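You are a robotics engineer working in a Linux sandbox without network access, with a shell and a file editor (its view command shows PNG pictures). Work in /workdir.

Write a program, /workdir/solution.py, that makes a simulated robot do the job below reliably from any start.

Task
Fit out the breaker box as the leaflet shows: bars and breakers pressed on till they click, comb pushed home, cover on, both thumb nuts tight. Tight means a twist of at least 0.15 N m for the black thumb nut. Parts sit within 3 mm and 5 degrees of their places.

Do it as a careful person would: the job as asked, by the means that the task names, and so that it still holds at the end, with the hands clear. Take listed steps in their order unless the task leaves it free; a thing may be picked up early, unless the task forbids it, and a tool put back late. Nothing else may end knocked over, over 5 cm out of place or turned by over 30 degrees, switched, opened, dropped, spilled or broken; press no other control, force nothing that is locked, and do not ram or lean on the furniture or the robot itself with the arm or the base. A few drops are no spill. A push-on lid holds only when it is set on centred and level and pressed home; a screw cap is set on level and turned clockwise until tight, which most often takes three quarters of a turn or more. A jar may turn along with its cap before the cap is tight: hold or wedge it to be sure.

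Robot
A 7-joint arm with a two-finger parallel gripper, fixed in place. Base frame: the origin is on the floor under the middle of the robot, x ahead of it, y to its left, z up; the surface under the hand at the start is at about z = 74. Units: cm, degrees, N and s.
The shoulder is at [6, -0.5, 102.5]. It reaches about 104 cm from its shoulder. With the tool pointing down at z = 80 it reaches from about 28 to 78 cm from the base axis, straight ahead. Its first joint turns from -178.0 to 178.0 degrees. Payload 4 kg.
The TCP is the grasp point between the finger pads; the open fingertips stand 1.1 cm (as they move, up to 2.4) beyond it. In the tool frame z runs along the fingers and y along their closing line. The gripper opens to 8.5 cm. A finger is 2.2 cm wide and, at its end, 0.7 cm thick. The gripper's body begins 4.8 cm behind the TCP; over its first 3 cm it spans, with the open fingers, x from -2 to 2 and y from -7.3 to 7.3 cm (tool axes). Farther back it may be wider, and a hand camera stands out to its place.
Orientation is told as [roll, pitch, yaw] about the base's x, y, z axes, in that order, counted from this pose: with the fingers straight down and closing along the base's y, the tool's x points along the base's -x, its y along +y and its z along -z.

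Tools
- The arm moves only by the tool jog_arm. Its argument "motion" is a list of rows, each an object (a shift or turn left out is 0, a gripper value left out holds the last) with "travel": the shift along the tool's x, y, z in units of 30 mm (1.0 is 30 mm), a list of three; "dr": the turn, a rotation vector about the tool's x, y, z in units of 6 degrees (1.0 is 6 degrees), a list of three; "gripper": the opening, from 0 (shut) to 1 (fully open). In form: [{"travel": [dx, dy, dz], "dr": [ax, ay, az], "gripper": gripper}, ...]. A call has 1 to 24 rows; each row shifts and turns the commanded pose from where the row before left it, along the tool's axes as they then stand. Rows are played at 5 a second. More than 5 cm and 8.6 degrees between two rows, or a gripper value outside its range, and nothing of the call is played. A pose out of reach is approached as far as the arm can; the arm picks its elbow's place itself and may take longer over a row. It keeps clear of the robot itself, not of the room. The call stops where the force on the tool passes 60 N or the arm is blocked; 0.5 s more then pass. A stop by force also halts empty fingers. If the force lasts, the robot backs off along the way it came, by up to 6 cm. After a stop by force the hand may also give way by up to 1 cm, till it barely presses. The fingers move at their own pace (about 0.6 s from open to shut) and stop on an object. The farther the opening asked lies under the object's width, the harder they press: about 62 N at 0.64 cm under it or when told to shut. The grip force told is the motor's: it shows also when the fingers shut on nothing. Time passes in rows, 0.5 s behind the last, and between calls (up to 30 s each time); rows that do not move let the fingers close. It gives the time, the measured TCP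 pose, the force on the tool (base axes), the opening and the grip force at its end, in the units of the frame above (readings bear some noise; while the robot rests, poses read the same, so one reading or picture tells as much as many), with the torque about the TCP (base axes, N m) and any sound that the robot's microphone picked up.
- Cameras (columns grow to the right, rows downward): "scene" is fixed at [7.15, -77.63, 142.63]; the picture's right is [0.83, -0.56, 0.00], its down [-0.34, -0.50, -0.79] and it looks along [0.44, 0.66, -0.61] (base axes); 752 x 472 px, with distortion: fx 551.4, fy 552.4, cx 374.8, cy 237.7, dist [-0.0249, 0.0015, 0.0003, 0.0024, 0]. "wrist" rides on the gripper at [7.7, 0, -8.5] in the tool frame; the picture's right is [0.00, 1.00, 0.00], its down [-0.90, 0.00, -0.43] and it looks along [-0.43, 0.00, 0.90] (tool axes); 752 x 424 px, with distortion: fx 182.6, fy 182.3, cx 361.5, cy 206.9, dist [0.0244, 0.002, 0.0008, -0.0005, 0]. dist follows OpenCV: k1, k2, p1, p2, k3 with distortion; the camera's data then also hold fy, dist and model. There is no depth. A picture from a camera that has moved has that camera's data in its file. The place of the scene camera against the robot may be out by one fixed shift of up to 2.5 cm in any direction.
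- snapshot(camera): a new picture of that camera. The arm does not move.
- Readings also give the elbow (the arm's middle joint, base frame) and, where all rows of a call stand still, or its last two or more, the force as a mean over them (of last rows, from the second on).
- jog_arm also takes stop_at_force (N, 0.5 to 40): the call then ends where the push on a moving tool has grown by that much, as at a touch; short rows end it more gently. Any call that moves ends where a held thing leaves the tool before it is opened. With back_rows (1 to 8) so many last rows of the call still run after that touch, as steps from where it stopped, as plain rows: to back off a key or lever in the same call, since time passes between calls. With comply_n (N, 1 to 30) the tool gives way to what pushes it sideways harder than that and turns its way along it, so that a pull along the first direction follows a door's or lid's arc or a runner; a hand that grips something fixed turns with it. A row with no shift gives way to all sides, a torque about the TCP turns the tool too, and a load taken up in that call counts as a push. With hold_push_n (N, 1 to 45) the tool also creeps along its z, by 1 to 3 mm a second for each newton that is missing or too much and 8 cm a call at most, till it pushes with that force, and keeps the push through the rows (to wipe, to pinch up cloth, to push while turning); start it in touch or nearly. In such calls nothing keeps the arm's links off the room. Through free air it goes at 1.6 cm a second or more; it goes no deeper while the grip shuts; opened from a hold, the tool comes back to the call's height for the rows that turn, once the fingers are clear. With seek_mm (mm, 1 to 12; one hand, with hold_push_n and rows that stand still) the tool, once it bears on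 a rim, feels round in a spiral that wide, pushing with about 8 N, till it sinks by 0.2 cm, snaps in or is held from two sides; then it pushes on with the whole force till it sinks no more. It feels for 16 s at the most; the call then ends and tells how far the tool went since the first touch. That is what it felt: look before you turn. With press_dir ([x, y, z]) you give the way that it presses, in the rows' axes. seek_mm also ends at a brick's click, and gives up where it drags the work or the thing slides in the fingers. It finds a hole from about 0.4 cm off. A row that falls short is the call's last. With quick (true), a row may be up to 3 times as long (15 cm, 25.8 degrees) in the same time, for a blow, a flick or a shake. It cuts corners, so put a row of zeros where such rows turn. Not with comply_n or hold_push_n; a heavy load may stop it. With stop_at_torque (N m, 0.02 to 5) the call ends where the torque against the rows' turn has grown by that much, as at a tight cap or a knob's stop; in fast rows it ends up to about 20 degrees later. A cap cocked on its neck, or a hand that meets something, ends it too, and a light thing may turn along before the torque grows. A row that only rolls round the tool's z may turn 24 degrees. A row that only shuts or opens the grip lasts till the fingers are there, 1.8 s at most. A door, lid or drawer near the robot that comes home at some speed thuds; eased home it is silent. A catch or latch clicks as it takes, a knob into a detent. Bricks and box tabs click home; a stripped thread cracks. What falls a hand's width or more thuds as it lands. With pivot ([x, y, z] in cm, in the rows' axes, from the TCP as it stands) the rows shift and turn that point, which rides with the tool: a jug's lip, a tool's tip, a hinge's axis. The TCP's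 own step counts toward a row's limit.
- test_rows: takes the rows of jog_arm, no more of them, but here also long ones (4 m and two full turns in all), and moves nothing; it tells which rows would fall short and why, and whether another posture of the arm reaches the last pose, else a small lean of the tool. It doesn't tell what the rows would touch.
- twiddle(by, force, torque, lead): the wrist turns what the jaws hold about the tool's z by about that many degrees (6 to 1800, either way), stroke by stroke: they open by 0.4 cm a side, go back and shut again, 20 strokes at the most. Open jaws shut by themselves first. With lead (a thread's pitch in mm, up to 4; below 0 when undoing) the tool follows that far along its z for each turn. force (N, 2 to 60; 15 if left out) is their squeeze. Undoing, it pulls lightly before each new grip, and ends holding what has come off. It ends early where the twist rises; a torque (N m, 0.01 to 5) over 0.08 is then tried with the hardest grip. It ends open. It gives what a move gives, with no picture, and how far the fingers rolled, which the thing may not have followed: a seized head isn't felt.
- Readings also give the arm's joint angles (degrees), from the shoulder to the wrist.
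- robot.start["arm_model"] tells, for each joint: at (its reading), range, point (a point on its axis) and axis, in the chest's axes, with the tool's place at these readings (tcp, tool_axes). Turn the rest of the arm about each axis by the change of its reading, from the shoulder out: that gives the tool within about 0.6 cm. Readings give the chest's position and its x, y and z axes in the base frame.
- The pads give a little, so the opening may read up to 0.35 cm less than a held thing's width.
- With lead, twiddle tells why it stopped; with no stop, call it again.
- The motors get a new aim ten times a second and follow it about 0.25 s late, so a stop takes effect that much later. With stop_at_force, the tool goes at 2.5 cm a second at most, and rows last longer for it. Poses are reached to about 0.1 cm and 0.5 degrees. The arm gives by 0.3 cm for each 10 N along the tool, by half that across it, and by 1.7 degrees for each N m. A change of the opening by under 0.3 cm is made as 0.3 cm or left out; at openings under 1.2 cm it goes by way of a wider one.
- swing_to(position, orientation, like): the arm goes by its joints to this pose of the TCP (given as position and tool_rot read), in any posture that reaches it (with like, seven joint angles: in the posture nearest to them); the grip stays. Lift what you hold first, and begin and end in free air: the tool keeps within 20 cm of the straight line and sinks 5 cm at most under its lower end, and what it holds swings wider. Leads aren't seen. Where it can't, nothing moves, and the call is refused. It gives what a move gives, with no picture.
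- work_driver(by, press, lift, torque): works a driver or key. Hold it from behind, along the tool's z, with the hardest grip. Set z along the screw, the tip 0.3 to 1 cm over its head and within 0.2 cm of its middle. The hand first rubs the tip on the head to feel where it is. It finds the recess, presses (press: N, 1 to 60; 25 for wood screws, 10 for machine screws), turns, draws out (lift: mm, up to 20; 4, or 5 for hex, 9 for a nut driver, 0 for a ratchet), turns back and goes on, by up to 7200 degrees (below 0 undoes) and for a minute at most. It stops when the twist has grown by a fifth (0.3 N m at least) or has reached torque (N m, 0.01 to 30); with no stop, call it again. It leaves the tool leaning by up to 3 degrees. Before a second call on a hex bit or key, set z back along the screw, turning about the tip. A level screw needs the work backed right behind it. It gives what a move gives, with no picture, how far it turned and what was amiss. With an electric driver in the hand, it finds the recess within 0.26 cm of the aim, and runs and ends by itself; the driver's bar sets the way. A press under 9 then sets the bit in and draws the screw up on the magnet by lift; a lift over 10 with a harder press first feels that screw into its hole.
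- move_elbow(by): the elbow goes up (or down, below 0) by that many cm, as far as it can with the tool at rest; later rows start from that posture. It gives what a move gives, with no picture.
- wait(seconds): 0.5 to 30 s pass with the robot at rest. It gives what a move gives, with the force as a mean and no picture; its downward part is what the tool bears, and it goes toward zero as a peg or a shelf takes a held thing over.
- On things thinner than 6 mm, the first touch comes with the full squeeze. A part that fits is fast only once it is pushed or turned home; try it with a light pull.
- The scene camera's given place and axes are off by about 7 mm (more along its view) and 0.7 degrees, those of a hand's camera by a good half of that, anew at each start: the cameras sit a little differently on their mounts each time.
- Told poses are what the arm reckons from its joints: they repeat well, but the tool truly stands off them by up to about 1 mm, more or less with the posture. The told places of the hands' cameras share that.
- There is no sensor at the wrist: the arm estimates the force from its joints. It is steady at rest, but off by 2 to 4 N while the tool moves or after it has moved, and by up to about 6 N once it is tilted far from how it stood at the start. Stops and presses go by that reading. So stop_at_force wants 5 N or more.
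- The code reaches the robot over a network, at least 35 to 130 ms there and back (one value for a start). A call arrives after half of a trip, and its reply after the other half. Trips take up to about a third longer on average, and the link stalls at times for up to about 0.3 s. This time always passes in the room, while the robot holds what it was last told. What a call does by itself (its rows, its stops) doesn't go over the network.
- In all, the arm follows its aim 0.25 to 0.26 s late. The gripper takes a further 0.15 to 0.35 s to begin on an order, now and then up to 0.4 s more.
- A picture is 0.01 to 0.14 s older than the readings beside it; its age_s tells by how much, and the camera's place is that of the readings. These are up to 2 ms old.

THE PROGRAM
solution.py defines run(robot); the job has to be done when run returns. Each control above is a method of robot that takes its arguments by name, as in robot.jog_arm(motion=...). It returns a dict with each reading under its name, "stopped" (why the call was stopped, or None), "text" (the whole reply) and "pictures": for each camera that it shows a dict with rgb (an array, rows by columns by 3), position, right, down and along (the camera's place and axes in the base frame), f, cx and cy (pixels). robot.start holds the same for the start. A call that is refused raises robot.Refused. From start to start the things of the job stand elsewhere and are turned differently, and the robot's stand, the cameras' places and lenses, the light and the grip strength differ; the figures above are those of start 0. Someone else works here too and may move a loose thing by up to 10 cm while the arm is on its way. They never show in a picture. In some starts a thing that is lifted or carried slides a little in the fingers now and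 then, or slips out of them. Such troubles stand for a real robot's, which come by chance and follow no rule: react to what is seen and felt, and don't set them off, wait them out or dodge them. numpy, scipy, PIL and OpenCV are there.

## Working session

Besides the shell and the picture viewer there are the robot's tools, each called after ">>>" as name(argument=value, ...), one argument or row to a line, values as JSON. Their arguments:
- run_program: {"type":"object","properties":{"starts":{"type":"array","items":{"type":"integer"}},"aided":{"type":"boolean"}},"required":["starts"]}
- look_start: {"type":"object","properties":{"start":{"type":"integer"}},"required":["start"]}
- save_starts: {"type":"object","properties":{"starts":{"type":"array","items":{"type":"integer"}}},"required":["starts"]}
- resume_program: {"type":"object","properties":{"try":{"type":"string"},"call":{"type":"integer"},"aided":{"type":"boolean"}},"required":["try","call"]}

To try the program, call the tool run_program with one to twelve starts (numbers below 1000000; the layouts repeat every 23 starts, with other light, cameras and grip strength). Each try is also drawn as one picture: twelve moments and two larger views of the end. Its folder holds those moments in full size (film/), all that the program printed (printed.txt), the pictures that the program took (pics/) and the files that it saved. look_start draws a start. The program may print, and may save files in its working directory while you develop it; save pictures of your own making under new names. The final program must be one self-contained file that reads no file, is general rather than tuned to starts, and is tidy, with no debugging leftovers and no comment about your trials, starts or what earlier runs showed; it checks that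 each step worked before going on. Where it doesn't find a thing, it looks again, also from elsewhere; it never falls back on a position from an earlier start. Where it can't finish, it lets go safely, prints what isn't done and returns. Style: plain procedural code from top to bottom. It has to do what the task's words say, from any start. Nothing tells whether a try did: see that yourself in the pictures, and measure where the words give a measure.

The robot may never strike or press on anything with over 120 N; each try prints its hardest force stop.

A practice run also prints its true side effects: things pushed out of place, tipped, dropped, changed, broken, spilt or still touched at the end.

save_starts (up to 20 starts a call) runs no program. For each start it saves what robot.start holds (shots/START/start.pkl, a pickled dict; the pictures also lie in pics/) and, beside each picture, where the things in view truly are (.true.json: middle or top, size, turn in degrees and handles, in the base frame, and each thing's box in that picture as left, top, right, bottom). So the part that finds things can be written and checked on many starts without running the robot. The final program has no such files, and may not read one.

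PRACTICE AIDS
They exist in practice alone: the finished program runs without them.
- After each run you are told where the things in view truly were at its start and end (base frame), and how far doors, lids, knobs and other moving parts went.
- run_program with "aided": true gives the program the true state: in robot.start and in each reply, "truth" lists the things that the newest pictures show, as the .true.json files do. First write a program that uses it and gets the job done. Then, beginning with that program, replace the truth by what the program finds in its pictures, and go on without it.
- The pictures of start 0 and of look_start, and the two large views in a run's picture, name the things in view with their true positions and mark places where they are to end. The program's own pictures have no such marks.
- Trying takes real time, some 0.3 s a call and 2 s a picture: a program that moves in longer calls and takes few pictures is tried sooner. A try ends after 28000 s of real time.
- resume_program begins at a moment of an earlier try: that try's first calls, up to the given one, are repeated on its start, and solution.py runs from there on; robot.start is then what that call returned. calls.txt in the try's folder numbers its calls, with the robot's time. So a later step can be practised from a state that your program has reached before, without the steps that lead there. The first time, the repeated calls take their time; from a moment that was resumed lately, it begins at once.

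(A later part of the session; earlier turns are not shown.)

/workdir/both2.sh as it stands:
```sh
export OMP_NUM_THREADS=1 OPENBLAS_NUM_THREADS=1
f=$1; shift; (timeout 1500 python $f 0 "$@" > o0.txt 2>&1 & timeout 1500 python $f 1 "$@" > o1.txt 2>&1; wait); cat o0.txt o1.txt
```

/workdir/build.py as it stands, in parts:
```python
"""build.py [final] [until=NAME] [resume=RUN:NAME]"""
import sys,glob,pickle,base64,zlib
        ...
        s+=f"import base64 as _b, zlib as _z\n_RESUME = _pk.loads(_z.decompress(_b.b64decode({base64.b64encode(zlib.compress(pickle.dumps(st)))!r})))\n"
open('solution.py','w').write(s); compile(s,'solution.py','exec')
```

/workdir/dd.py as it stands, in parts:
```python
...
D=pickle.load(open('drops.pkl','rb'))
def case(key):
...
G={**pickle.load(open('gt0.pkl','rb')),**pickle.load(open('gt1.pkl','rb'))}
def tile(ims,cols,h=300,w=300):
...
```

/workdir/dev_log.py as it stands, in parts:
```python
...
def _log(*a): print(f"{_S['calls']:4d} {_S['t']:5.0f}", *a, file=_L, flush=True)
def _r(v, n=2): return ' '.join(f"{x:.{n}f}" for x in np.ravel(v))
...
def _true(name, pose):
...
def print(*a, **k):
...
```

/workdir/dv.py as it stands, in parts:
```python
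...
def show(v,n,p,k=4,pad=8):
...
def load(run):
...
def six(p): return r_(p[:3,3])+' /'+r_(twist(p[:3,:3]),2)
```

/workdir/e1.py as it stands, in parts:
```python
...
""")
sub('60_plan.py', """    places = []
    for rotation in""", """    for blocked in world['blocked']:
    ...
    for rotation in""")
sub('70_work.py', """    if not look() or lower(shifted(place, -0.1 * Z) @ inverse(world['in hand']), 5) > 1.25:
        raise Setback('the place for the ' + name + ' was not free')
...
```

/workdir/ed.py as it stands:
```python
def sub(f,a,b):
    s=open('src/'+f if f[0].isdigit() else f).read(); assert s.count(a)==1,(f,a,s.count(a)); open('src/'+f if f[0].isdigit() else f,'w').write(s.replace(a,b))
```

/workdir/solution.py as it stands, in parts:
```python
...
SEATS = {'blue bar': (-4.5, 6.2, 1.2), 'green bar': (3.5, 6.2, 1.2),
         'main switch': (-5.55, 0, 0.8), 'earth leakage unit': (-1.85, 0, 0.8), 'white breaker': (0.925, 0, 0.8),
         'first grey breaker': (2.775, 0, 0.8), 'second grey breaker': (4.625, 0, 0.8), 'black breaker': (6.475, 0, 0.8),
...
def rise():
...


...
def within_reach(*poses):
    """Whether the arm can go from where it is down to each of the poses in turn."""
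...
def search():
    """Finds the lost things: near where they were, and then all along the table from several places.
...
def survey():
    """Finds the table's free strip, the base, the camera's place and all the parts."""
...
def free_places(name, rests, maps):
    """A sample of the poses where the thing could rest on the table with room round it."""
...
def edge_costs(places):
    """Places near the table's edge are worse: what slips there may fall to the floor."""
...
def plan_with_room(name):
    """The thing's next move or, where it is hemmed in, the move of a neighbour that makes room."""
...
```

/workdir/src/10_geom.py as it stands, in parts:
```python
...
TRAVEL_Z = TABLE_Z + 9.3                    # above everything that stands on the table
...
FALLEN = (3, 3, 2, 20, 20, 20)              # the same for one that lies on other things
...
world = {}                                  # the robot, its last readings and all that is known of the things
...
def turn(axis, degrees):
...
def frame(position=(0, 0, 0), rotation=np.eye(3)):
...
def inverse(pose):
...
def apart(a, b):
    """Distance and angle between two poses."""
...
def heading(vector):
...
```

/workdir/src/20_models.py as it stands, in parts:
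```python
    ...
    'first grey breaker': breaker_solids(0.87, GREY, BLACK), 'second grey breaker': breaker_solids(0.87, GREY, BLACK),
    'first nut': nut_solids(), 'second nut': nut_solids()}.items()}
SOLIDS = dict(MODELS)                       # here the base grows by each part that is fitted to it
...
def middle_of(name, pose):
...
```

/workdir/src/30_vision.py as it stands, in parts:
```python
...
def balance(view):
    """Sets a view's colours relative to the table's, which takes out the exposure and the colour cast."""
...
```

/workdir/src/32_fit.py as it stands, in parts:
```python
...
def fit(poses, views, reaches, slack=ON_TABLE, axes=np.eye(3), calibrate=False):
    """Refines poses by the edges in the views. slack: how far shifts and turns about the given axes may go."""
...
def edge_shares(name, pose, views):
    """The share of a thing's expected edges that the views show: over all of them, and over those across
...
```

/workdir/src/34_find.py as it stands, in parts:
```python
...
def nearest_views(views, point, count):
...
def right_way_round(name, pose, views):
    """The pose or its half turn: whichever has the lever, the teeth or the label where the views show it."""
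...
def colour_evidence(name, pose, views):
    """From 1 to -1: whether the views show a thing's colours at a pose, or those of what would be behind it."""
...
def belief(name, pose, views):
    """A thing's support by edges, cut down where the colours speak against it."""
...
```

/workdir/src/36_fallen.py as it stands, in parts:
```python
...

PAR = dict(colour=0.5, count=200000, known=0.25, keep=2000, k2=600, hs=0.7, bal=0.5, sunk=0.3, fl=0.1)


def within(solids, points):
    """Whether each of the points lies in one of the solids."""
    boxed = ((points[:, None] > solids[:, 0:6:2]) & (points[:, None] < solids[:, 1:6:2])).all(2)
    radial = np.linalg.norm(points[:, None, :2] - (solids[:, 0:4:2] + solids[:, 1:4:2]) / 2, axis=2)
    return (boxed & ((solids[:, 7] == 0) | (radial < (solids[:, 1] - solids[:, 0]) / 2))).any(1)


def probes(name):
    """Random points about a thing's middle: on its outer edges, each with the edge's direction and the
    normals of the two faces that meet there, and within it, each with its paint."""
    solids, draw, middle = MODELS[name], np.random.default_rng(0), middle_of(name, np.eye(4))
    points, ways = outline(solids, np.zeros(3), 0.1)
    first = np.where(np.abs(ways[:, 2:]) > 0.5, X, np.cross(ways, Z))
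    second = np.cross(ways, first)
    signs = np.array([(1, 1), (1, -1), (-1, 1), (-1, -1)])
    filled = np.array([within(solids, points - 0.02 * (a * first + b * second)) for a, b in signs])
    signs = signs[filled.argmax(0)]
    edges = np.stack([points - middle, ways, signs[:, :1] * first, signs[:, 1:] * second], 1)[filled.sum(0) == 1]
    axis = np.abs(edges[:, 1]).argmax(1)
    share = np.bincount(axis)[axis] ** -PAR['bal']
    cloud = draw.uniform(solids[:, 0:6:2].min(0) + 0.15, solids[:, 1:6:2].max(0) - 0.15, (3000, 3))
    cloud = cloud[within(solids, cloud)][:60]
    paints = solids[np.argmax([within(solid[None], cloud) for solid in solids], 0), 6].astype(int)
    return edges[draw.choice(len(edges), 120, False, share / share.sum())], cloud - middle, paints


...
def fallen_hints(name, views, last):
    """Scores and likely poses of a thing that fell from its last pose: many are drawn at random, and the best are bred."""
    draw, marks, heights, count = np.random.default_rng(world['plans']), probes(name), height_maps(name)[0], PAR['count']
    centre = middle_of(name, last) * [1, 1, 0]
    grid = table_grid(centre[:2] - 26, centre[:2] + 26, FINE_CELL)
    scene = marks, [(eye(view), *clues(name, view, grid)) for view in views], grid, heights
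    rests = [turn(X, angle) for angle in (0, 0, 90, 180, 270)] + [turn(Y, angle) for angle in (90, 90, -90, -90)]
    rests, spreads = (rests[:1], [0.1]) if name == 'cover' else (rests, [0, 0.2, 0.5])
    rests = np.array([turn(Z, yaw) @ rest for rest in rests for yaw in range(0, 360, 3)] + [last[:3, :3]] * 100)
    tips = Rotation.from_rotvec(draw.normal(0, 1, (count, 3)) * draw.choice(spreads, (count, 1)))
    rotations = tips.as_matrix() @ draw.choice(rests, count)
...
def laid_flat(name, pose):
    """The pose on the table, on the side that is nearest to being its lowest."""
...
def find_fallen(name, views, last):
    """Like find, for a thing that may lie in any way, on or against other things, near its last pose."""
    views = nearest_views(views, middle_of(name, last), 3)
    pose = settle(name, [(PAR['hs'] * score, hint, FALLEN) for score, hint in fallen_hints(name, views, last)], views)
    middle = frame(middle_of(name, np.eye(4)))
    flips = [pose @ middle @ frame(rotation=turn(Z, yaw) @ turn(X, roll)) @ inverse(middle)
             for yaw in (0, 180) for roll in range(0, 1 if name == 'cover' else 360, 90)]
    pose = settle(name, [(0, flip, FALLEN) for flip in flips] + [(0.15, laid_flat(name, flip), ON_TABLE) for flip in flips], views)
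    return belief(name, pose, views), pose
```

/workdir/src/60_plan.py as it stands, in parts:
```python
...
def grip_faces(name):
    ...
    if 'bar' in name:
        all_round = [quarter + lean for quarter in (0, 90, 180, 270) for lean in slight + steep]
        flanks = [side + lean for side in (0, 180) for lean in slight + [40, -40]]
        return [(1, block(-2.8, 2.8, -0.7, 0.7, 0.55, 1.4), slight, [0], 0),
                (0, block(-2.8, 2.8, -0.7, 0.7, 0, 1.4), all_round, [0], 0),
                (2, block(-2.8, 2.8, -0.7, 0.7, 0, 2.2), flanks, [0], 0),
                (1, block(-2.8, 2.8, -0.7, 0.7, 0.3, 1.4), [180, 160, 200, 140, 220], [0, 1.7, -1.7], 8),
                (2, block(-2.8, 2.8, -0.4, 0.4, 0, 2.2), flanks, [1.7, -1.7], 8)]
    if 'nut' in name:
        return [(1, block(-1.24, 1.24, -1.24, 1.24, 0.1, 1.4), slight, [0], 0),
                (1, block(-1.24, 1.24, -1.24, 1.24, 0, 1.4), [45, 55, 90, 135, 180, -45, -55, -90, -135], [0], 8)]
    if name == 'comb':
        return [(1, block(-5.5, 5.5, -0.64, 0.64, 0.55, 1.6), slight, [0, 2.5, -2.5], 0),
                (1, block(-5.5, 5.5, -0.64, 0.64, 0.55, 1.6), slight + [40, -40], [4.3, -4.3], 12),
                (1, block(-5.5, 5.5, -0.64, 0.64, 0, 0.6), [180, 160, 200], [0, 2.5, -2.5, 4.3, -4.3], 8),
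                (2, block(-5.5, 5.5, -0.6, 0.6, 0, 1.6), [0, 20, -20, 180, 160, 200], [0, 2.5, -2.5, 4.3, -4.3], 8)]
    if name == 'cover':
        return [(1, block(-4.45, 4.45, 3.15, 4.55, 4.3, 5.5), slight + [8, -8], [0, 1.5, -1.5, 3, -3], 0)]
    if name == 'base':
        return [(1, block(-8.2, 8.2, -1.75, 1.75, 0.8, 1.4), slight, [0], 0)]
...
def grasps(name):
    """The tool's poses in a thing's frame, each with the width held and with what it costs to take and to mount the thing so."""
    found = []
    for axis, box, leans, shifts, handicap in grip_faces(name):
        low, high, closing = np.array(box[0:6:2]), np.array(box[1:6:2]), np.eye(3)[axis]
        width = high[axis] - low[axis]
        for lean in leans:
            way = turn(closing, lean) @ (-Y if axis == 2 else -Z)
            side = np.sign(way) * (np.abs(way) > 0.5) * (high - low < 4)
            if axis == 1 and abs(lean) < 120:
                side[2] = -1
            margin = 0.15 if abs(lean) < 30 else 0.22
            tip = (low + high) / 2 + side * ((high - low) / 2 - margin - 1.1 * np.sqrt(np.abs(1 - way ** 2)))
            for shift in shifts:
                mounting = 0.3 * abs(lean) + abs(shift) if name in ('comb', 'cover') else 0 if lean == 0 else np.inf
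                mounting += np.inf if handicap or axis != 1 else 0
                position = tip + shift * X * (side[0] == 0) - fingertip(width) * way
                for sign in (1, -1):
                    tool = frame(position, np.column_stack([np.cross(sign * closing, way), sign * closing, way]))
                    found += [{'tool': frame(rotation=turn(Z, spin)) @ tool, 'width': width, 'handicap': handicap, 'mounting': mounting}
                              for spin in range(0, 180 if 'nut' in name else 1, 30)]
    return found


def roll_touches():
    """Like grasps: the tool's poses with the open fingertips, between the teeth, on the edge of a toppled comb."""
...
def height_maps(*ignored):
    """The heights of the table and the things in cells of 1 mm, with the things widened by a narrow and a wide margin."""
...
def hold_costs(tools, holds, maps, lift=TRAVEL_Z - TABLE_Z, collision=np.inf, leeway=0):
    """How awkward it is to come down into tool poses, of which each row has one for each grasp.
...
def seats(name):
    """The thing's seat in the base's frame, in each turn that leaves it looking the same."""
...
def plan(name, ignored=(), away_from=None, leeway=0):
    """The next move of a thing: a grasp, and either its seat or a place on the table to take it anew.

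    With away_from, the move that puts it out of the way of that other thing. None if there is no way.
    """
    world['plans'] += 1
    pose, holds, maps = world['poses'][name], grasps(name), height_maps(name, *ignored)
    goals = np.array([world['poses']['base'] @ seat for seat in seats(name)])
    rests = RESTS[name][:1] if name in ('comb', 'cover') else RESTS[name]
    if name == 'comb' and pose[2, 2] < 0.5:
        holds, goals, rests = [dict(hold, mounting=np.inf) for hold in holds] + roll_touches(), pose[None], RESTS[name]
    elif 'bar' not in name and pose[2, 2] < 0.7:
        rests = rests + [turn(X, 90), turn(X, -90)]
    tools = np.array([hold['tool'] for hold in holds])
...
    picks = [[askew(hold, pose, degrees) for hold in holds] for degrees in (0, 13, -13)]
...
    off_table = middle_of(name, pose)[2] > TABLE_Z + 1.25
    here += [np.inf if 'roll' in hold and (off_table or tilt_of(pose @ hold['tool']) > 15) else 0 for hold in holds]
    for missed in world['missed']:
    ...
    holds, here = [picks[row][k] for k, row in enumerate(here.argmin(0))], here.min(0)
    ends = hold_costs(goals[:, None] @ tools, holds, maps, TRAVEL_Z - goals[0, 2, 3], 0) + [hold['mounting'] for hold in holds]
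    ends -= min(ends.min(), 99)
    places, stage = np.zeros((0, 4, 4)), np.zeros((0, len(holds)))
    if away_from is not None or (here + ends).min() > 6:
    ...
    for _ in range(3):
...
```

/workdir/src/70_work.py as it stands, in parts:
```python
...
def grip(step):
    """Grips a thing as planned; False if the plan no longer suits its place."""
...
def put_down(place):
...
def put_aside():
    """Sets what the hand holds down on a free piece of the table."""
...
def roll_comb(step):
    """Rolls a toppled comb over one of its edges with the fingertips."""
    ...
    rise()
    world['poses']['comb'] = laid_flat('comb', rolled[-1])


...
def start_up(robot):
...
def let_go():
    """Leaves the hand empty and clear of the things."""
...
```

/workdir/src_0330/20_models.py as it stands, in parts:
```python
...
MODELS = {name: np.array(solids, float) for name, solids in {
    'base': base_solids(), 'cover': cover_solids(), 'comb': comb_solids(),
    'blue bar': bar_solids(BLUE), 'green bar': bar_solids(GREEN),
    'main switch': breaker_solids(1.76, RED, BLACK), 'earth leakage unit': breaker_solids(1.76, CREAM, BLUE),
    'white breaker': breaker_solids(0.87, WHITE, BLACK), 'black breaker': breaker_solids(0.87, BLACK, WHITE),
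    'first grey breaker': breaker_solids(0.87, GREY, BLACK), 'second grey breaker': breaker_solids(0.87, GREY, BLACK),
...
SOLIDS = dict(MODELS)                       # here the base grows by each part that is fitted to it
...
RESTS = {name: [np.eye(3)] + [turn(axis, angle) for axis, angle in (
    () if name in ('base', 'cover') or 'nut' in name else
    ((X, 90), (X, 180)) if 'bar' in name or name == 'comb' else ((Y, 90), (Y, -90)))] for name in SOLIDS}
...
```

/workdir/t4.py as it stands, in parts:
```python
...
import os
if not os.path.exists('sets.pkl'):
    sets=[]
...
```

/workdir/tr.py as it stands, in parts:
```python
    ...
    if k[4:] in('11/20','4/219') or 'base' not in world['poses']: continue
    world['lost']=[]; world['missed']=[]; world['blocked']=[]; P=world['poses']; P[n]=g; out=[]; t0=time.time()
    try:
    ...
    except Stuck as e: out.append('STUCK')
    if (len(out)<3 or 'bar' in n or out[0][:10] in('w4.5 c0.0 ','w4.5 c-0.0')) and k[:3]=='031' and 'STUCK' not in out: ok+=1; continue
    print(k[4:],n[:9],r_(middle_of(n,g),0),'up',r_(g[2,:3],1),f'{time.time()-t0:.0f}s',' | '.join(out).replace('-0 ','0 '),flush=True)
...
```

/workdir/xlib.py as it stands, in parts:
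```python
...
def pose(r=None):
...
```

```bash
cd /workdir; export OMP_NUM_THREADS=1; python - <<'EOF'
from ed import sub
sub('60_plan.py','''    goals = np.array([world['poses']['base'] @ seat for seat in seats(name)])
    rests = RESTS[name][:1] if name in ('comb', 'cover') else RESTS[name]
    if name == 'comb' and pose[2, 2] < 0.5:
        holds, goals, rests = [dict(hold, mounting=np.inf) for hold in holds] + roll_touches(), pose[None], RESTS[name]
''','''    goals = np.array([world['poses']['base'] @ seat for seat in seats(name)])
    rests = RESTS[name][:1] if name in ('comb', 'cover') else RESTS[name]
    toppled = name == 'comb' and pose[2, 2] < 0.5
    if toppled:
        holds, goals, rests = [dict(hold, mounting=np.inf) for hold in holds] + roll_touches(), pose[None], RESTS[name]
''')
sub('60_plan.py','''    ends = hold_costs(goals[:, None] @ tools, holds, maps, TRAVEL_Z - goals[0, 2, 3], 0) + [hold['mounting'] for hold in holds]
''','''    ends = np.array([[hold['mounting'] for hold in holds]], float)
    if not toppled:
        ends = ends + hold_costs(goals[:, None] @ tools, holds, maps, TRAVEL_Z - goals[0, 2, 3], 0)
''')
EOF
cat > x.py <<'EOF'
from dd import *
n,V,t,area=case('031/22/211'); world.update(lost=[],missed=[],blocked=[]); world['poses'][n]=G['031/22/211']; maps=height_maps(n); holds=grasps(n); tools=np.array([h['tool'] for h in holds])
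goals=np.array([world['poses']['base'] @ seat for seat in seats(n)]); print(goals[0,:3,3],world['foot'],world['middle stand'],hold_costs(goals[:, None] @ tools, holds, maps, TRAVEL_Z - goals[0, 2, 3], 0)[:,:12].min(), [h['mounting'] for h in holds[:3]])
import dv; dv.within_reach=lambda *p: True
print(plan(n))
EOF
python x.py; sed -n '/^def plan(/,/^def plan_with/p' src/60_plan.py
```

```text
[52.0753327   0.90412626 79.81483382] 68.0500000000001 -9.146800415812463 0.00041805953223227564 [0, 0, 0]
None
def plan(name, ignored=(), away_from=None, leeway=0):
    """The next move of a thing: a grasp, and either its seat or a place on the table to take it anew.

    With away_from, the move that puts it out of the way of that other thing. None if there is no way.
    """
    world['plans'] += 1
    pose, holds, maps = world['poses'][name], grasps(name), height_maps(name, *ignored)
    goals = np.array([world['poses']['base'] @ seat for seat in seats(name)])
    rests = RESTS[name][:1] if name in ('comb', 'cover') else RESTS[name]
    toppled = name == 'comb' and pose[2, 2] < 0.5
    if toppled:
        holds, goals, rests = [dict(hold, mounting=np.inf) for hold in holds] + roll_touches(), pose[None], RESTS[name]
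    elif 'bar' not in name and pose[2, 2] < 0.7:
        rests = rests + [turn(X, 90), turn(X, -90)]
    tools = np.array([hold['tool'] for hold in holds])
    # A light thing may be taken with the fingers askew: it turns to them as they shut.
    picks = [[askew(hold, pose, degrees) for hold in holds] for degrees in (0, 13, -13)]
    here = hold_costs(pose @ np.array([[hold['pick'] for hold in row] for row in picks]), holds, maps, leeway=leeway)
    here[1:] += [np.inf if name == 'cover' or 'roll' in hold else 7 if hold['width'] < 2.6 else 25 for hold in holds]
    off_table = middle_of(name, pose)[2] > TABLE_Z + 1.25
    here += [np.inf if 'roll' in hold and (off_table or tilt_of(pose @ hold['tool']) > 15) else 0 for hold in holds]
    for missed in world['missed']:
        here += [[8 * np.allclose(hold['pick'], missed, atol=0.05) for hold in row] for row in picks]
    holds, here = [picks[row][k] for k, row in enumerate(here.argmin(0))], here.min(0)
    ends = np.array([[hold['mounting'] for hold in holds]], float)
    if not toppled:
        ends = ends + hold_costs(goals[:, None] @ tools, holds, maps, TRAVEL_Z - goals[0, 2, 3], 0)
    ends -= min(ends.min(), 99)
    places, stage = np.zeros((0, 4, 4)), np.zeros((0, len(holds)))
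    if away_from is not None or (here + ends).min() > 6:
        places = free_places(name, rests, maps)
        stage = 1.5 * hold_costs(places[:, None] @ tools, holds, maps) + edge_costs(places)[:, None]
    distance = np.linalg.norm(places[:, :2, 3] - pose[:2, 3], axis=1)
    rest = np.full(len(places), np.inf)
    for _ in range(3):
        onward = np.minimum(ends.min(0), (stage + rest[:, None]).min(0, initial=np.inf))
        rest = 10 + (stage + onward).min(1)
    if away_from is not None:
        ends += np.inf
        gap = np.linalg.norm(places[:, :2, 3] - middle_of(away_from, world['poses'][away_from])[:2], axis=1)
        rest += np.where(gap < (22 if away_from == 'base' else 14), np.inf, -0.3 * np.minimum(gap, 30))
    totals = here + np.vstack([ends, stage + (rest + 0.03 * distance)[:, None]])
    targets = np.concatenate([goals, places])
    for _ in range(15):
        row, k = np.unravel_index(totals.argmin(), totals.shape)
        pick = pose @ holds[k]['pick']
        if not np.isfinite(totals[row, k]):
            break
        if not within_reach(pick):
            totals[:, k] = np.inf
        elif not within_reach(pick, targets[row] @ tools[k]):
            totals[np.abs(targets[:, :3, :3] - targets[row, :3, :3]).max((1, 2)) < 0.3, k] = np.inf
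        else:
            return dict(holds[k], name=name, place=targets[row], seat=seats(name)[row] if row < len(goals) else None)
    return None


def plan_with_room(name):
```

```bash
cd /workdir; export OMP_NUM_THREADS=1; python - <<'EOF'
from ed import sub
sub('36_fallen.py','''    return belief(name, pose, views), pose
''','''    if 'nut' in name:
        pose = pose @ frame(rotation=turn(Z, heading(pose[2, :3]) - 90))
    return belief(name, pose, views), pose
''')
s=open('tr.py').read().replace("    world['lost']=[];","    if 'nut' in n: g=g@frame(rotation=turn(Z,heading(g[2,:3])-90))\n    world['lost']=[];").replace("(len(out)<3 or","(len(out)<2 or")
open('tr.py','w').write(s)
EOF
bash both2.sh tr.py comb,nut,17/43,cover | cut -c1-220; python - <<'EOF'
from dd import *
for k in sorted(D):
    if D[k]['name']=='cover':
        n,V,t,area=case(k); g=G.get(k); b=world['poses'].get('base'); print(k,t and (t['centre'],t['tilt']), b is not None and g is not None and six(inverse(b)@g), world['lost'])
EOF
```

```text
11/91 second nu 78 -19 75 up 0.0 0.5 0.8 41s STUCK
16/160 comb 72 23 75 up -0.0 1.0 -0.1 2s w1.6 c0.1 t4>t0 up0 1 0 | w1.7 c0.0 t0>Sroll0 0 1 | w1.3 c0.0 t0>S
17/43 main swit 70 48 76 up -1.0 -0.0 -0.0 29s w4.5 c-0.1 t57>t35 up0 0 1 | w4.5 c0.0 t0>S
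22/141 comb 59 51 75 up -0.0 -0.0 -1.0 3s w1.3 c0.2 t13>t0 up0 0 -1 | w1.7 c0.0 t0>Sroll0 1 0 | w1.7 c0.0 t0>Sroll0 0 1 | w1.3 c0.0 t0>S
22/211 first nut 61 -32 75 up -0.0 1.0 -0.0 5s w2.5 c0.0 t1>t0 up0 1 0 | w2.5 c0.0 t35>t55 up0 0 1 | w2.5 c0.0 t0>S
8/130 comb 63 15 75 up -0.0 1.0 -0.0 0s w1.7 c-0.0 t1>Sroll0 0 1 | w1.3 c0.0 t0>S
short 4
18/116 comb 53 -1 77 up 0.0 0.1 1.0 5s w1.3 c0.1 t40>t40 up0 0 1 | w1.3 c0.0 t0>S
7/97 comb 61 11 76 up 0.2 0.2 -0.9 3s w1.3 c0.2 t18>t0 up0 0 -1 | w1.7 c0.0 t0>Sroll0 1 0 | w1.7 c0.0 t0>Sroll0 0 1 | w1.3 c-0.0 t0>S
66/0 earth lea 79 5 76 up 1.0 -0.0 0.0 4s w4.5 c-0.2 t20>t15 up1 0 0 | w4.5 c0.0 t40>t50 up0 0 1 | w4.5 c0.0 t0>S
short 4
031/12/228 ([54.4, 18.9, 77.6], 5) 21.06 20.83 0.89 /-0.73 4.37 21.98 ['cover']
031/16/165 ([67.9, -8.8, 80.1], 9) -0.20 -0.15 3.42 /2.46 13.83 177.40 ['cover']
031/17/188 ([58.2, -5.5, 79.1], 3) -0.24 0.01 2.40 /-0.06 2.75 0.26 ['cover']
031/18/121 ([58.5, 1.1, 79.5], 5) -0.41 0.02 2.82 /7.57 0.20 179.42 ['cover']
031/22/199 ([59.4, -31.9, 76.9], 1) 22.92 0.92 0.22 /0.37 1.26 -176.21 ['cover']
031/4/287 ([64.4, -8.7, 80.6], 12) False ['base', 'cover']
031/7/101 ([64.5, -30.7, 76.9], 1) -30.56 -8.97 0.13 /-0.74 0.17 0.21 ['cover']
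031/8/135 None False ['cover']
```

```bash
cd /workdir; export OMP_NUM_THREADS=1; cat > x.py <<'EOF'
from dd import *
ims=[]
for k in ('031/16/165','031/18/121','031/7/101'):
    n,V,t,area=case(k); g=G[k]; v=nearest_views(V,middle_of(n,g),1)[0]; ims.append(show(v,n,g,2,10))
    print(k,[np.round(edge_shares(n,p,V),2).tolist() for p in (g,fit({n:g@frame(rotation=turn(Z,180))},V,(3,2),FALLEN)[n])], apart(right_way_round(n,g,V[:2]),g)[1].round())
tile(ims,3,300,400)
EOF
python x.py
```

```text
031/16/165 [[0.92, 0.92, 1434.0], [0.89, 0.85, 1442.0]] 180.0
031/18/121 [[0.92, 0.9, 1201.0], [0.92, 0.89, 1304.0]] 180.0
031/7/101 [[0.93, 0.9, 1250.0], [0.9, 0.85, 1336.0]] 180.0
```

View /workdir/v/a.png

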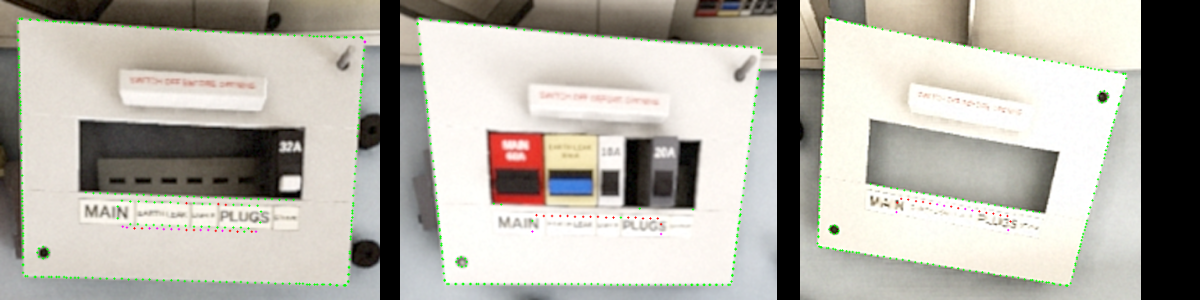

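```bash
cd /workdir; export OMP_NUM_THREADS=1; python - <<'EOF'
from ed import sub
sub('36_fallen.py','''    if 'nut' in name:
        pose = pose @ frame(rotation=turn(Z, heading(pose[2, :3]) - 90))
''','''    if 'nut' in name:
        pose = pose @ frame(rotation=turn(Z, heading(pose[2, :3]) - 90))
    elif pose[2, 2] > 0.9:
        pose = fit({name: right_way_round(name, pose, views[:2])}, views, (2, 2), FALLEN)[name]
''')
EOF
cat > x.py <<'EOF'
from dd import *
def both(n,g,V):
    out=[]
    for p in (g,g@frame(1.4*Z,turn(X,180))):
        p=fit({n:p},V,(3,2,2))[n]; out.append(sum(edge_shares(n,p,V)[:2])+.5*colour_evidence(n,p,V))
    return out[0]-out[1]
sets=pickle.load(open('sets.pkl','rb')); R=[]
for s in sets:
    world.update(s['w']); SOLIDS.update(MODELS); V=s['V']
    for v in V: balance(v)
    for n in('first nut','second nut'): R.append(both(n,world['poses'][n],nearest_views(V,world['poses'][n][:3,3],3)))
print(np.sort(R).round(2))
for k in sorted(D):
    if 'nut' in D[k]['name']:
        n,V,t,area=case(k); print(k,t and (t['centre'],t['tilt']), k in G and (G[k][2,2].round(2),round(both(n,G[k],V),2)))
EOF
python x.py
```

```text
[0.42 0.47 0.47 0.5  0.52 0.52 0.54 0.55 0.56 0.58 0.58 0.59 0.61 0.62
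 0.64 0.65 0.65 0.65 0.65 0.66 0.66 0.69 0.69 0.7 ]
031/11/91 ([78.1, -18.8, 75.0], 34) (np.float64(0.85), np.float64(0.07))
031/17/215 ([59.9, 3.8, 81.2], 177) (np.float64(-0.99), np.float64(0.69))
031/18/148 ([45.4, 4.9, 74.7], 0) (np.float64(1.0), np.float64(0.15))
031/22/211 ([60.9, -31.8, 75.2], 90) (np.float64(-0.02), np.float64(0.17))
031/22/215 ([59.4, -24.5, 74.7], 0) (np.float64(0.98), np.float64(0.33))
```

```bash
cd /workdir; export OMP_NUM_THREADS=1; python - <<'EOF'
from ed import sub
s=open('src/36_fallen.py').read()
a=s.index('PAR = dict'); b=s.index('def within(')
s=s[:a]+s[b:]
for k,v in dict(colour=0.5,known=0.25,keep=2000,k2=600,sunk=0.3,fl=0.1,hs=0.7).items(): s=s.replace(f"PAR['{k}']",str(v))
s=s.replace("-PAR['bal']","-0.5").replace("PAR['count']","200000")
assert 'PAR' not in s
open('src/36_fallen.py','w').write(s)
sub('70_work.py','''    world['poses']['comb'] = laid_flat('comb', rolled[-1])
''','''    world['lost'].append('comb')
''')
s=open('build.py').read().replace("open('solution.py','w')","if 'script' in a: s+=open(a['script']).read()\nopen('solution.py','w')")
open('build.py','w').write(s)
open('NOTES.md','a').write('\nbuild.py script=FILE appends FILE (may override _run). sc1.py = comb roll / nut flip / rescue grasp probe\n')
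EOF
cat > sc1.py <<'EOF'


def _until_ready(name):
    for _ in range(8):
        try:
            rise(); search()
            if world['held']: put_aside()
            step = plan_with_room(name)
            if 'roll' in step: roll_comb(step)
            elif step['seat'] is not None: break
            elif grip(step): put_down(step['place'])
        except Setback as e: _log('SETBACK', e)
    rise(); world['lost'].append(name); search(); _log('READY', name, _r(world['poses'][name][2, :3], 1), _true(name, world['poses'][name]))
def _run(robot):
    global grip_faces
    start_up(robot); survey(); P = world['poses']
    try:
        P['comb'] = P['comb'] @ frame(1.6 * Z, turn(Y, 180)); _until_ready('comb')
        P['first nut'] = P['first nut'] @ frame(1.4 * Z, turn(Y, 180)); _until_ready('first nut'); _until_ready('first nut')
        faces = grip_faces
        for name, rows in (('earth leakage unit', (4, 5)), ('white breaker', (4, 5)), ('main switch', (3,))):
            grip_faces = lambda n: [(*f[:4], f[4] + 60 * (i not in rows and n == name)) for i, f in enumerate(faces(n))]
            holds = [h for h in grasps(name) if h['handicap'] < 50]; maps = height_maps(name); tools = np.array([h['tool'] for h in holds]); grip_faces = faces
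            here = hold_costs((P[name] @ tools)[None], holds, maps)[0]
            places = free_places(name, [turn(X, 90), turn(X, -90)] if rows == (3,) or P[name][2, 2] > .7 else [turn(Y, 90), turn(Y, -90)], maps)
            total = here + hold_costs(places[:, None] @ tools, holds, maps) + edge_costs(places)[:, None]; r, k = np.unravel_index(total.argmin(), total.shape)
            _log('FORCED', name, total.min(), _r(P[name][2, :3], 0), _r(places[r, 2, :3], 0))
            try:
                if np.isfinite(total.min()) and within_reach(P[name] @ tools[k], places[r] @ tools[k]) and grip(dict(holds[k], name=name, pick=tools[k], place=places[r], seat=None)): put_down(places[r])
            except Setback as e: _log('SETBACK', e)
            rise(); world['lost'].append(name); _until_ready(name)
    except Stuck as e: _log('STUCK', e)
    let_go()
EOF
python build.py script=sc1.py; python build.py >/dev/null; timeout 500 python fake.py 24 | tail -3; tail -3 /tmp/fk/log.txt | cut -c1-200; python build.py script=sc1.py
```

```text
 460   489 lower 0.00 F 0 0 0 xy 0.00 0.00
 463   490 twiddle {'by': 1080, 'lead': 1, 'torque': 0.3} rose to the torque asked for None None [60.81866060403981, 0.7420760418126835, 82.74068891362344] [0.0, 0.0, -179.3009429164303] [0, 0, 0]
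 466   493 END real 216 cpu 210
```

>>> run_program(
  starts=[48,53,57],
  aided=true,
)

```text
start 48: the program ran to its end; ended at 204 s after 88 calls; force stops 0; side effects: none; picture: runs/036_start48/film.png
truly, at the start (base frame, cm): breaker box base middle [53.5, 1.0, 77.8], turned -90.0 degrees; orange comb busbar middle [58.2, 36.5, 74.8], turned -86.0 degrees; breaker box cover middle [51.4, -38.7, 76.7], turned -86.0 degrees; red main switch middle [57.1, 17.2, 77.5], turned -88.0 degrees; earth leakage unit middle [57.1, 24.6, 77.5], turned -85.0 degrees; white breaker middle [44.8, 29.5, 77.5], turned -91.0 degrees; grey breaker middle [45.9, 16.9, 77.5], turned -93.0 degrees; grey breaker middle [47.1, 34.3, 77.5], turned -72.0 degrees; black breaker middle [45.7, 22.7, 77.5], turned -89.0 degrees; blue neutral bar middle [46.0, 44.1, 74.7], turned -108.0 degrees; green earth bar middle [54.8, 48.7, 74.7], turned 16.0 degrees; black thumb nut middle [44.3, -16.4, 74.7], turned 40.0 degrees; black thumb nut middle [39.0, -0.1, 74.7], turned 177.0 degrees; leaflet middle [72.4, 1.0, 87.3], turned -90.0 degrees
truly, at the end (base frame, cm): breaker box base middle [53.5, 1.0, 77.8], turned -90.0 degrees; orange comb busbar middle [56.9, 36.3, 75.0], turned -85.0 degrees; breaker box cover middle [51.4, -38.7, 76.7], turned -86.0 degrees; red main switch middle [57.1, 17.2, 77.5], turned -88.0 degrees; earth leakage unit middle [57.1, 24.6, 77.5], turned -85.0 degrees; white breaker middle [44.8, 29.5, 77.5], turned -91.0 degrees; grey breaker middle [45.9, 16.9, 77.5], turned -93.0 degrees; grey breaker middle [47.1, 34.3, 77.5], turned -72.0 degrees; black breaker middle [45.7, 22.7, 77.5], turned -89.0 degrees; blue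 neutral bar middle [46.0, 44.1, 74.7], turned -108.0 degrees; green earth bar middle [54.8, 48.7, 74.7], turned 16.0 degrees; black thumb nut middle [44.3, -16.4, 74.7], turned 40.0 degrees; black thumb nut middle [39.0, -0.1, 74.7], turned 177.0 degrees; leaflet middle [72.6, 46.0, 87.3], turned 90.0 degrees

start 53: the program ran to its end; ended at 475 s after 269 calls; force stops 0; side effects: none; picture: runs/036_start53/film.png
truly, at the start (base frame, cm): breaker box base middle [60.5, 0.9, 77.8], turned 81.0 degrees; orange comb busbar middle [67.7, 34.4, 74.8], turned -97.0 degrees; breaker box cover middle [63.5, -30.0, 76.7], turned -90.0 degrees; red main switch middle [68.4, 18.1, 77.5], turned -87.0 degrees; earth leakage unit middle [68.5, 25.0, 77.5], turned -90.0 degrees; white breaker middle [55.0, 28.3, 77.5], turned -83.0 degrees; grey breaker middle [57.1, 18.1, 77.5], turned -75.0 degrees; grey breaker middle [59.3, 33.9, 77.5], turned -71.0 degrees; black breaker middle [55.8, 23.7, 77.5], turned -81.0 degrees; blue neutral bar middle [62.0, 50.6, 74.7], turned 114.0 degrees; green earth bar middle [61.0, 41.3, 74.7], turned 167.0 degrees; black thumb nut middle [51.2, -14.8, 74.7], turned -114.0 degrees; black thumb nut middle [68.2, -15.6, 74.7], turned -85.0 degrees
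truly, at the end (base frame, cm): breaker box base middle [60.5, 0.9, 77.8], turned 81.0 degrees; orange comb busbar middle [56.9, 45.3, 74.8], turned -105.0 degrees; breaker box cover middle [63.5, -30.0, 76.7], turned -90.0 degrees; red main switch middle [68.4, 18.1, 77.5], turned -87.0 degrees; earth leakage unit middle [68.5, 25.0, 77.5], turned -90.0 degrees; white breaker middle [55.0, 28.3, 77.5], turned -83.0 degrees; grey breaker middle [57.1, 18.1, 77.5], turned -75.0 degrees; grey breaker middle [59.3, 33.9, 77.5], turned -71.0 degrees; black breaker middle [55.8, 23.7, 77.5], turned -81.0 degrees; blue neutral bar middle [62.0, 50.6, 74.7], turned 114.0 degrees; green earth bar middle [61.5, 41.2, 74.7], turned 163.0 degrees; black thumb nut middle [58.9, -13.9, 74.7], turned -58.0 degrees; black thumb nut middle [68.2, -15.6, 74.7], turned -85.0 degrees; leaflet middle [82.6, 46.0, 87.3], turned 90.0 degrees; leaflet middle [82.4, 1.0, 87.3], turned -90.0 degrees

start 57: the program ran to its end; ended at 197 s after 101 calls; force stops 0; side effects: none; picture: runs/036_start57/film.png
truly, at the start (base frame, cm): breaker box base middle [68.3, 0.4, 77.8], turned -90.0 degrees; orange comb busbar middle [71.1, 40.5, 74.8], turned 96.0 degrees; breaker box cover middle [68.5, -30.0, 76.7], turned -90.0 degrees; red main switch middle [72.5, 17.1, 75.8], turned -130.0 degrees; earth leakage unit middle [71.6, 28.1, 75.8], turned 134.0 degrees; white breaker middle [61.8, 27.3, 77.5], turned -80.0 degrees; grey breaker middle [61.8, 17.4, 77.5], turned -99.0 degrees; grey breaker middle [59.9, 34.9, 77.5], turned -100.0 degrees; black breaker middle [62.0, 22.5, 77.5], turned -90.0 degrees; blue neutral bar middle [58.6, 47.8, 74.7],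 turned 113.0 degrees; green earth bar middle [65.4, 44.3, 75.1], turned -83.0 degrees; black thumb nut middle [57.4, -24.2, 74.7], turned -2.0 degrees; black thumb nut middle [55.7, -4.2, 74.7], turned -167.0 degrees
truly, at the end (base frame, cm): breaker box base middle [68.3, 0.4, 77.8], turned -90.0 degrees; orange comb busbar middle [69.1, -15.3, 75.0], turned -1.0 degrees; breaker box cover middle [68.5, -30.5, 76.7], turned -90.0 degrees; red main switch middle [72.5, 17.1, 75.8], turned -130.0 degrees; earth leakage unit middle [71.6, 28.1, 75.8], turned 134.0 degrees; white breaker middle [61.8, 27.3, 77.5], turned -80.0 degrees; grey breaker middle [61.8, 17.4, 77.5], turned -99.0 degrees; grey breaker middle [59.9, 34.9, 77.5], turned -100.0 degrees; black breaker middle [62.0, 22.5, 77.5], turned -90.0 degrees; blue neutral bar middle [58.6, 47.8, 74.7], turned 113.0 degrees; green earth bar middle [65.4, 44.3, 75.1], turned -83.0 degrees; black thumb nut middle [57.4, -24.2, 74.7], turned -2.0 degrees; black thumb nut middle [55.7, -4.2, 74.7], turned -167.0 degrees; leaflet middle [88.7, 2.2, 87.3], turned -90.0 degrees
```

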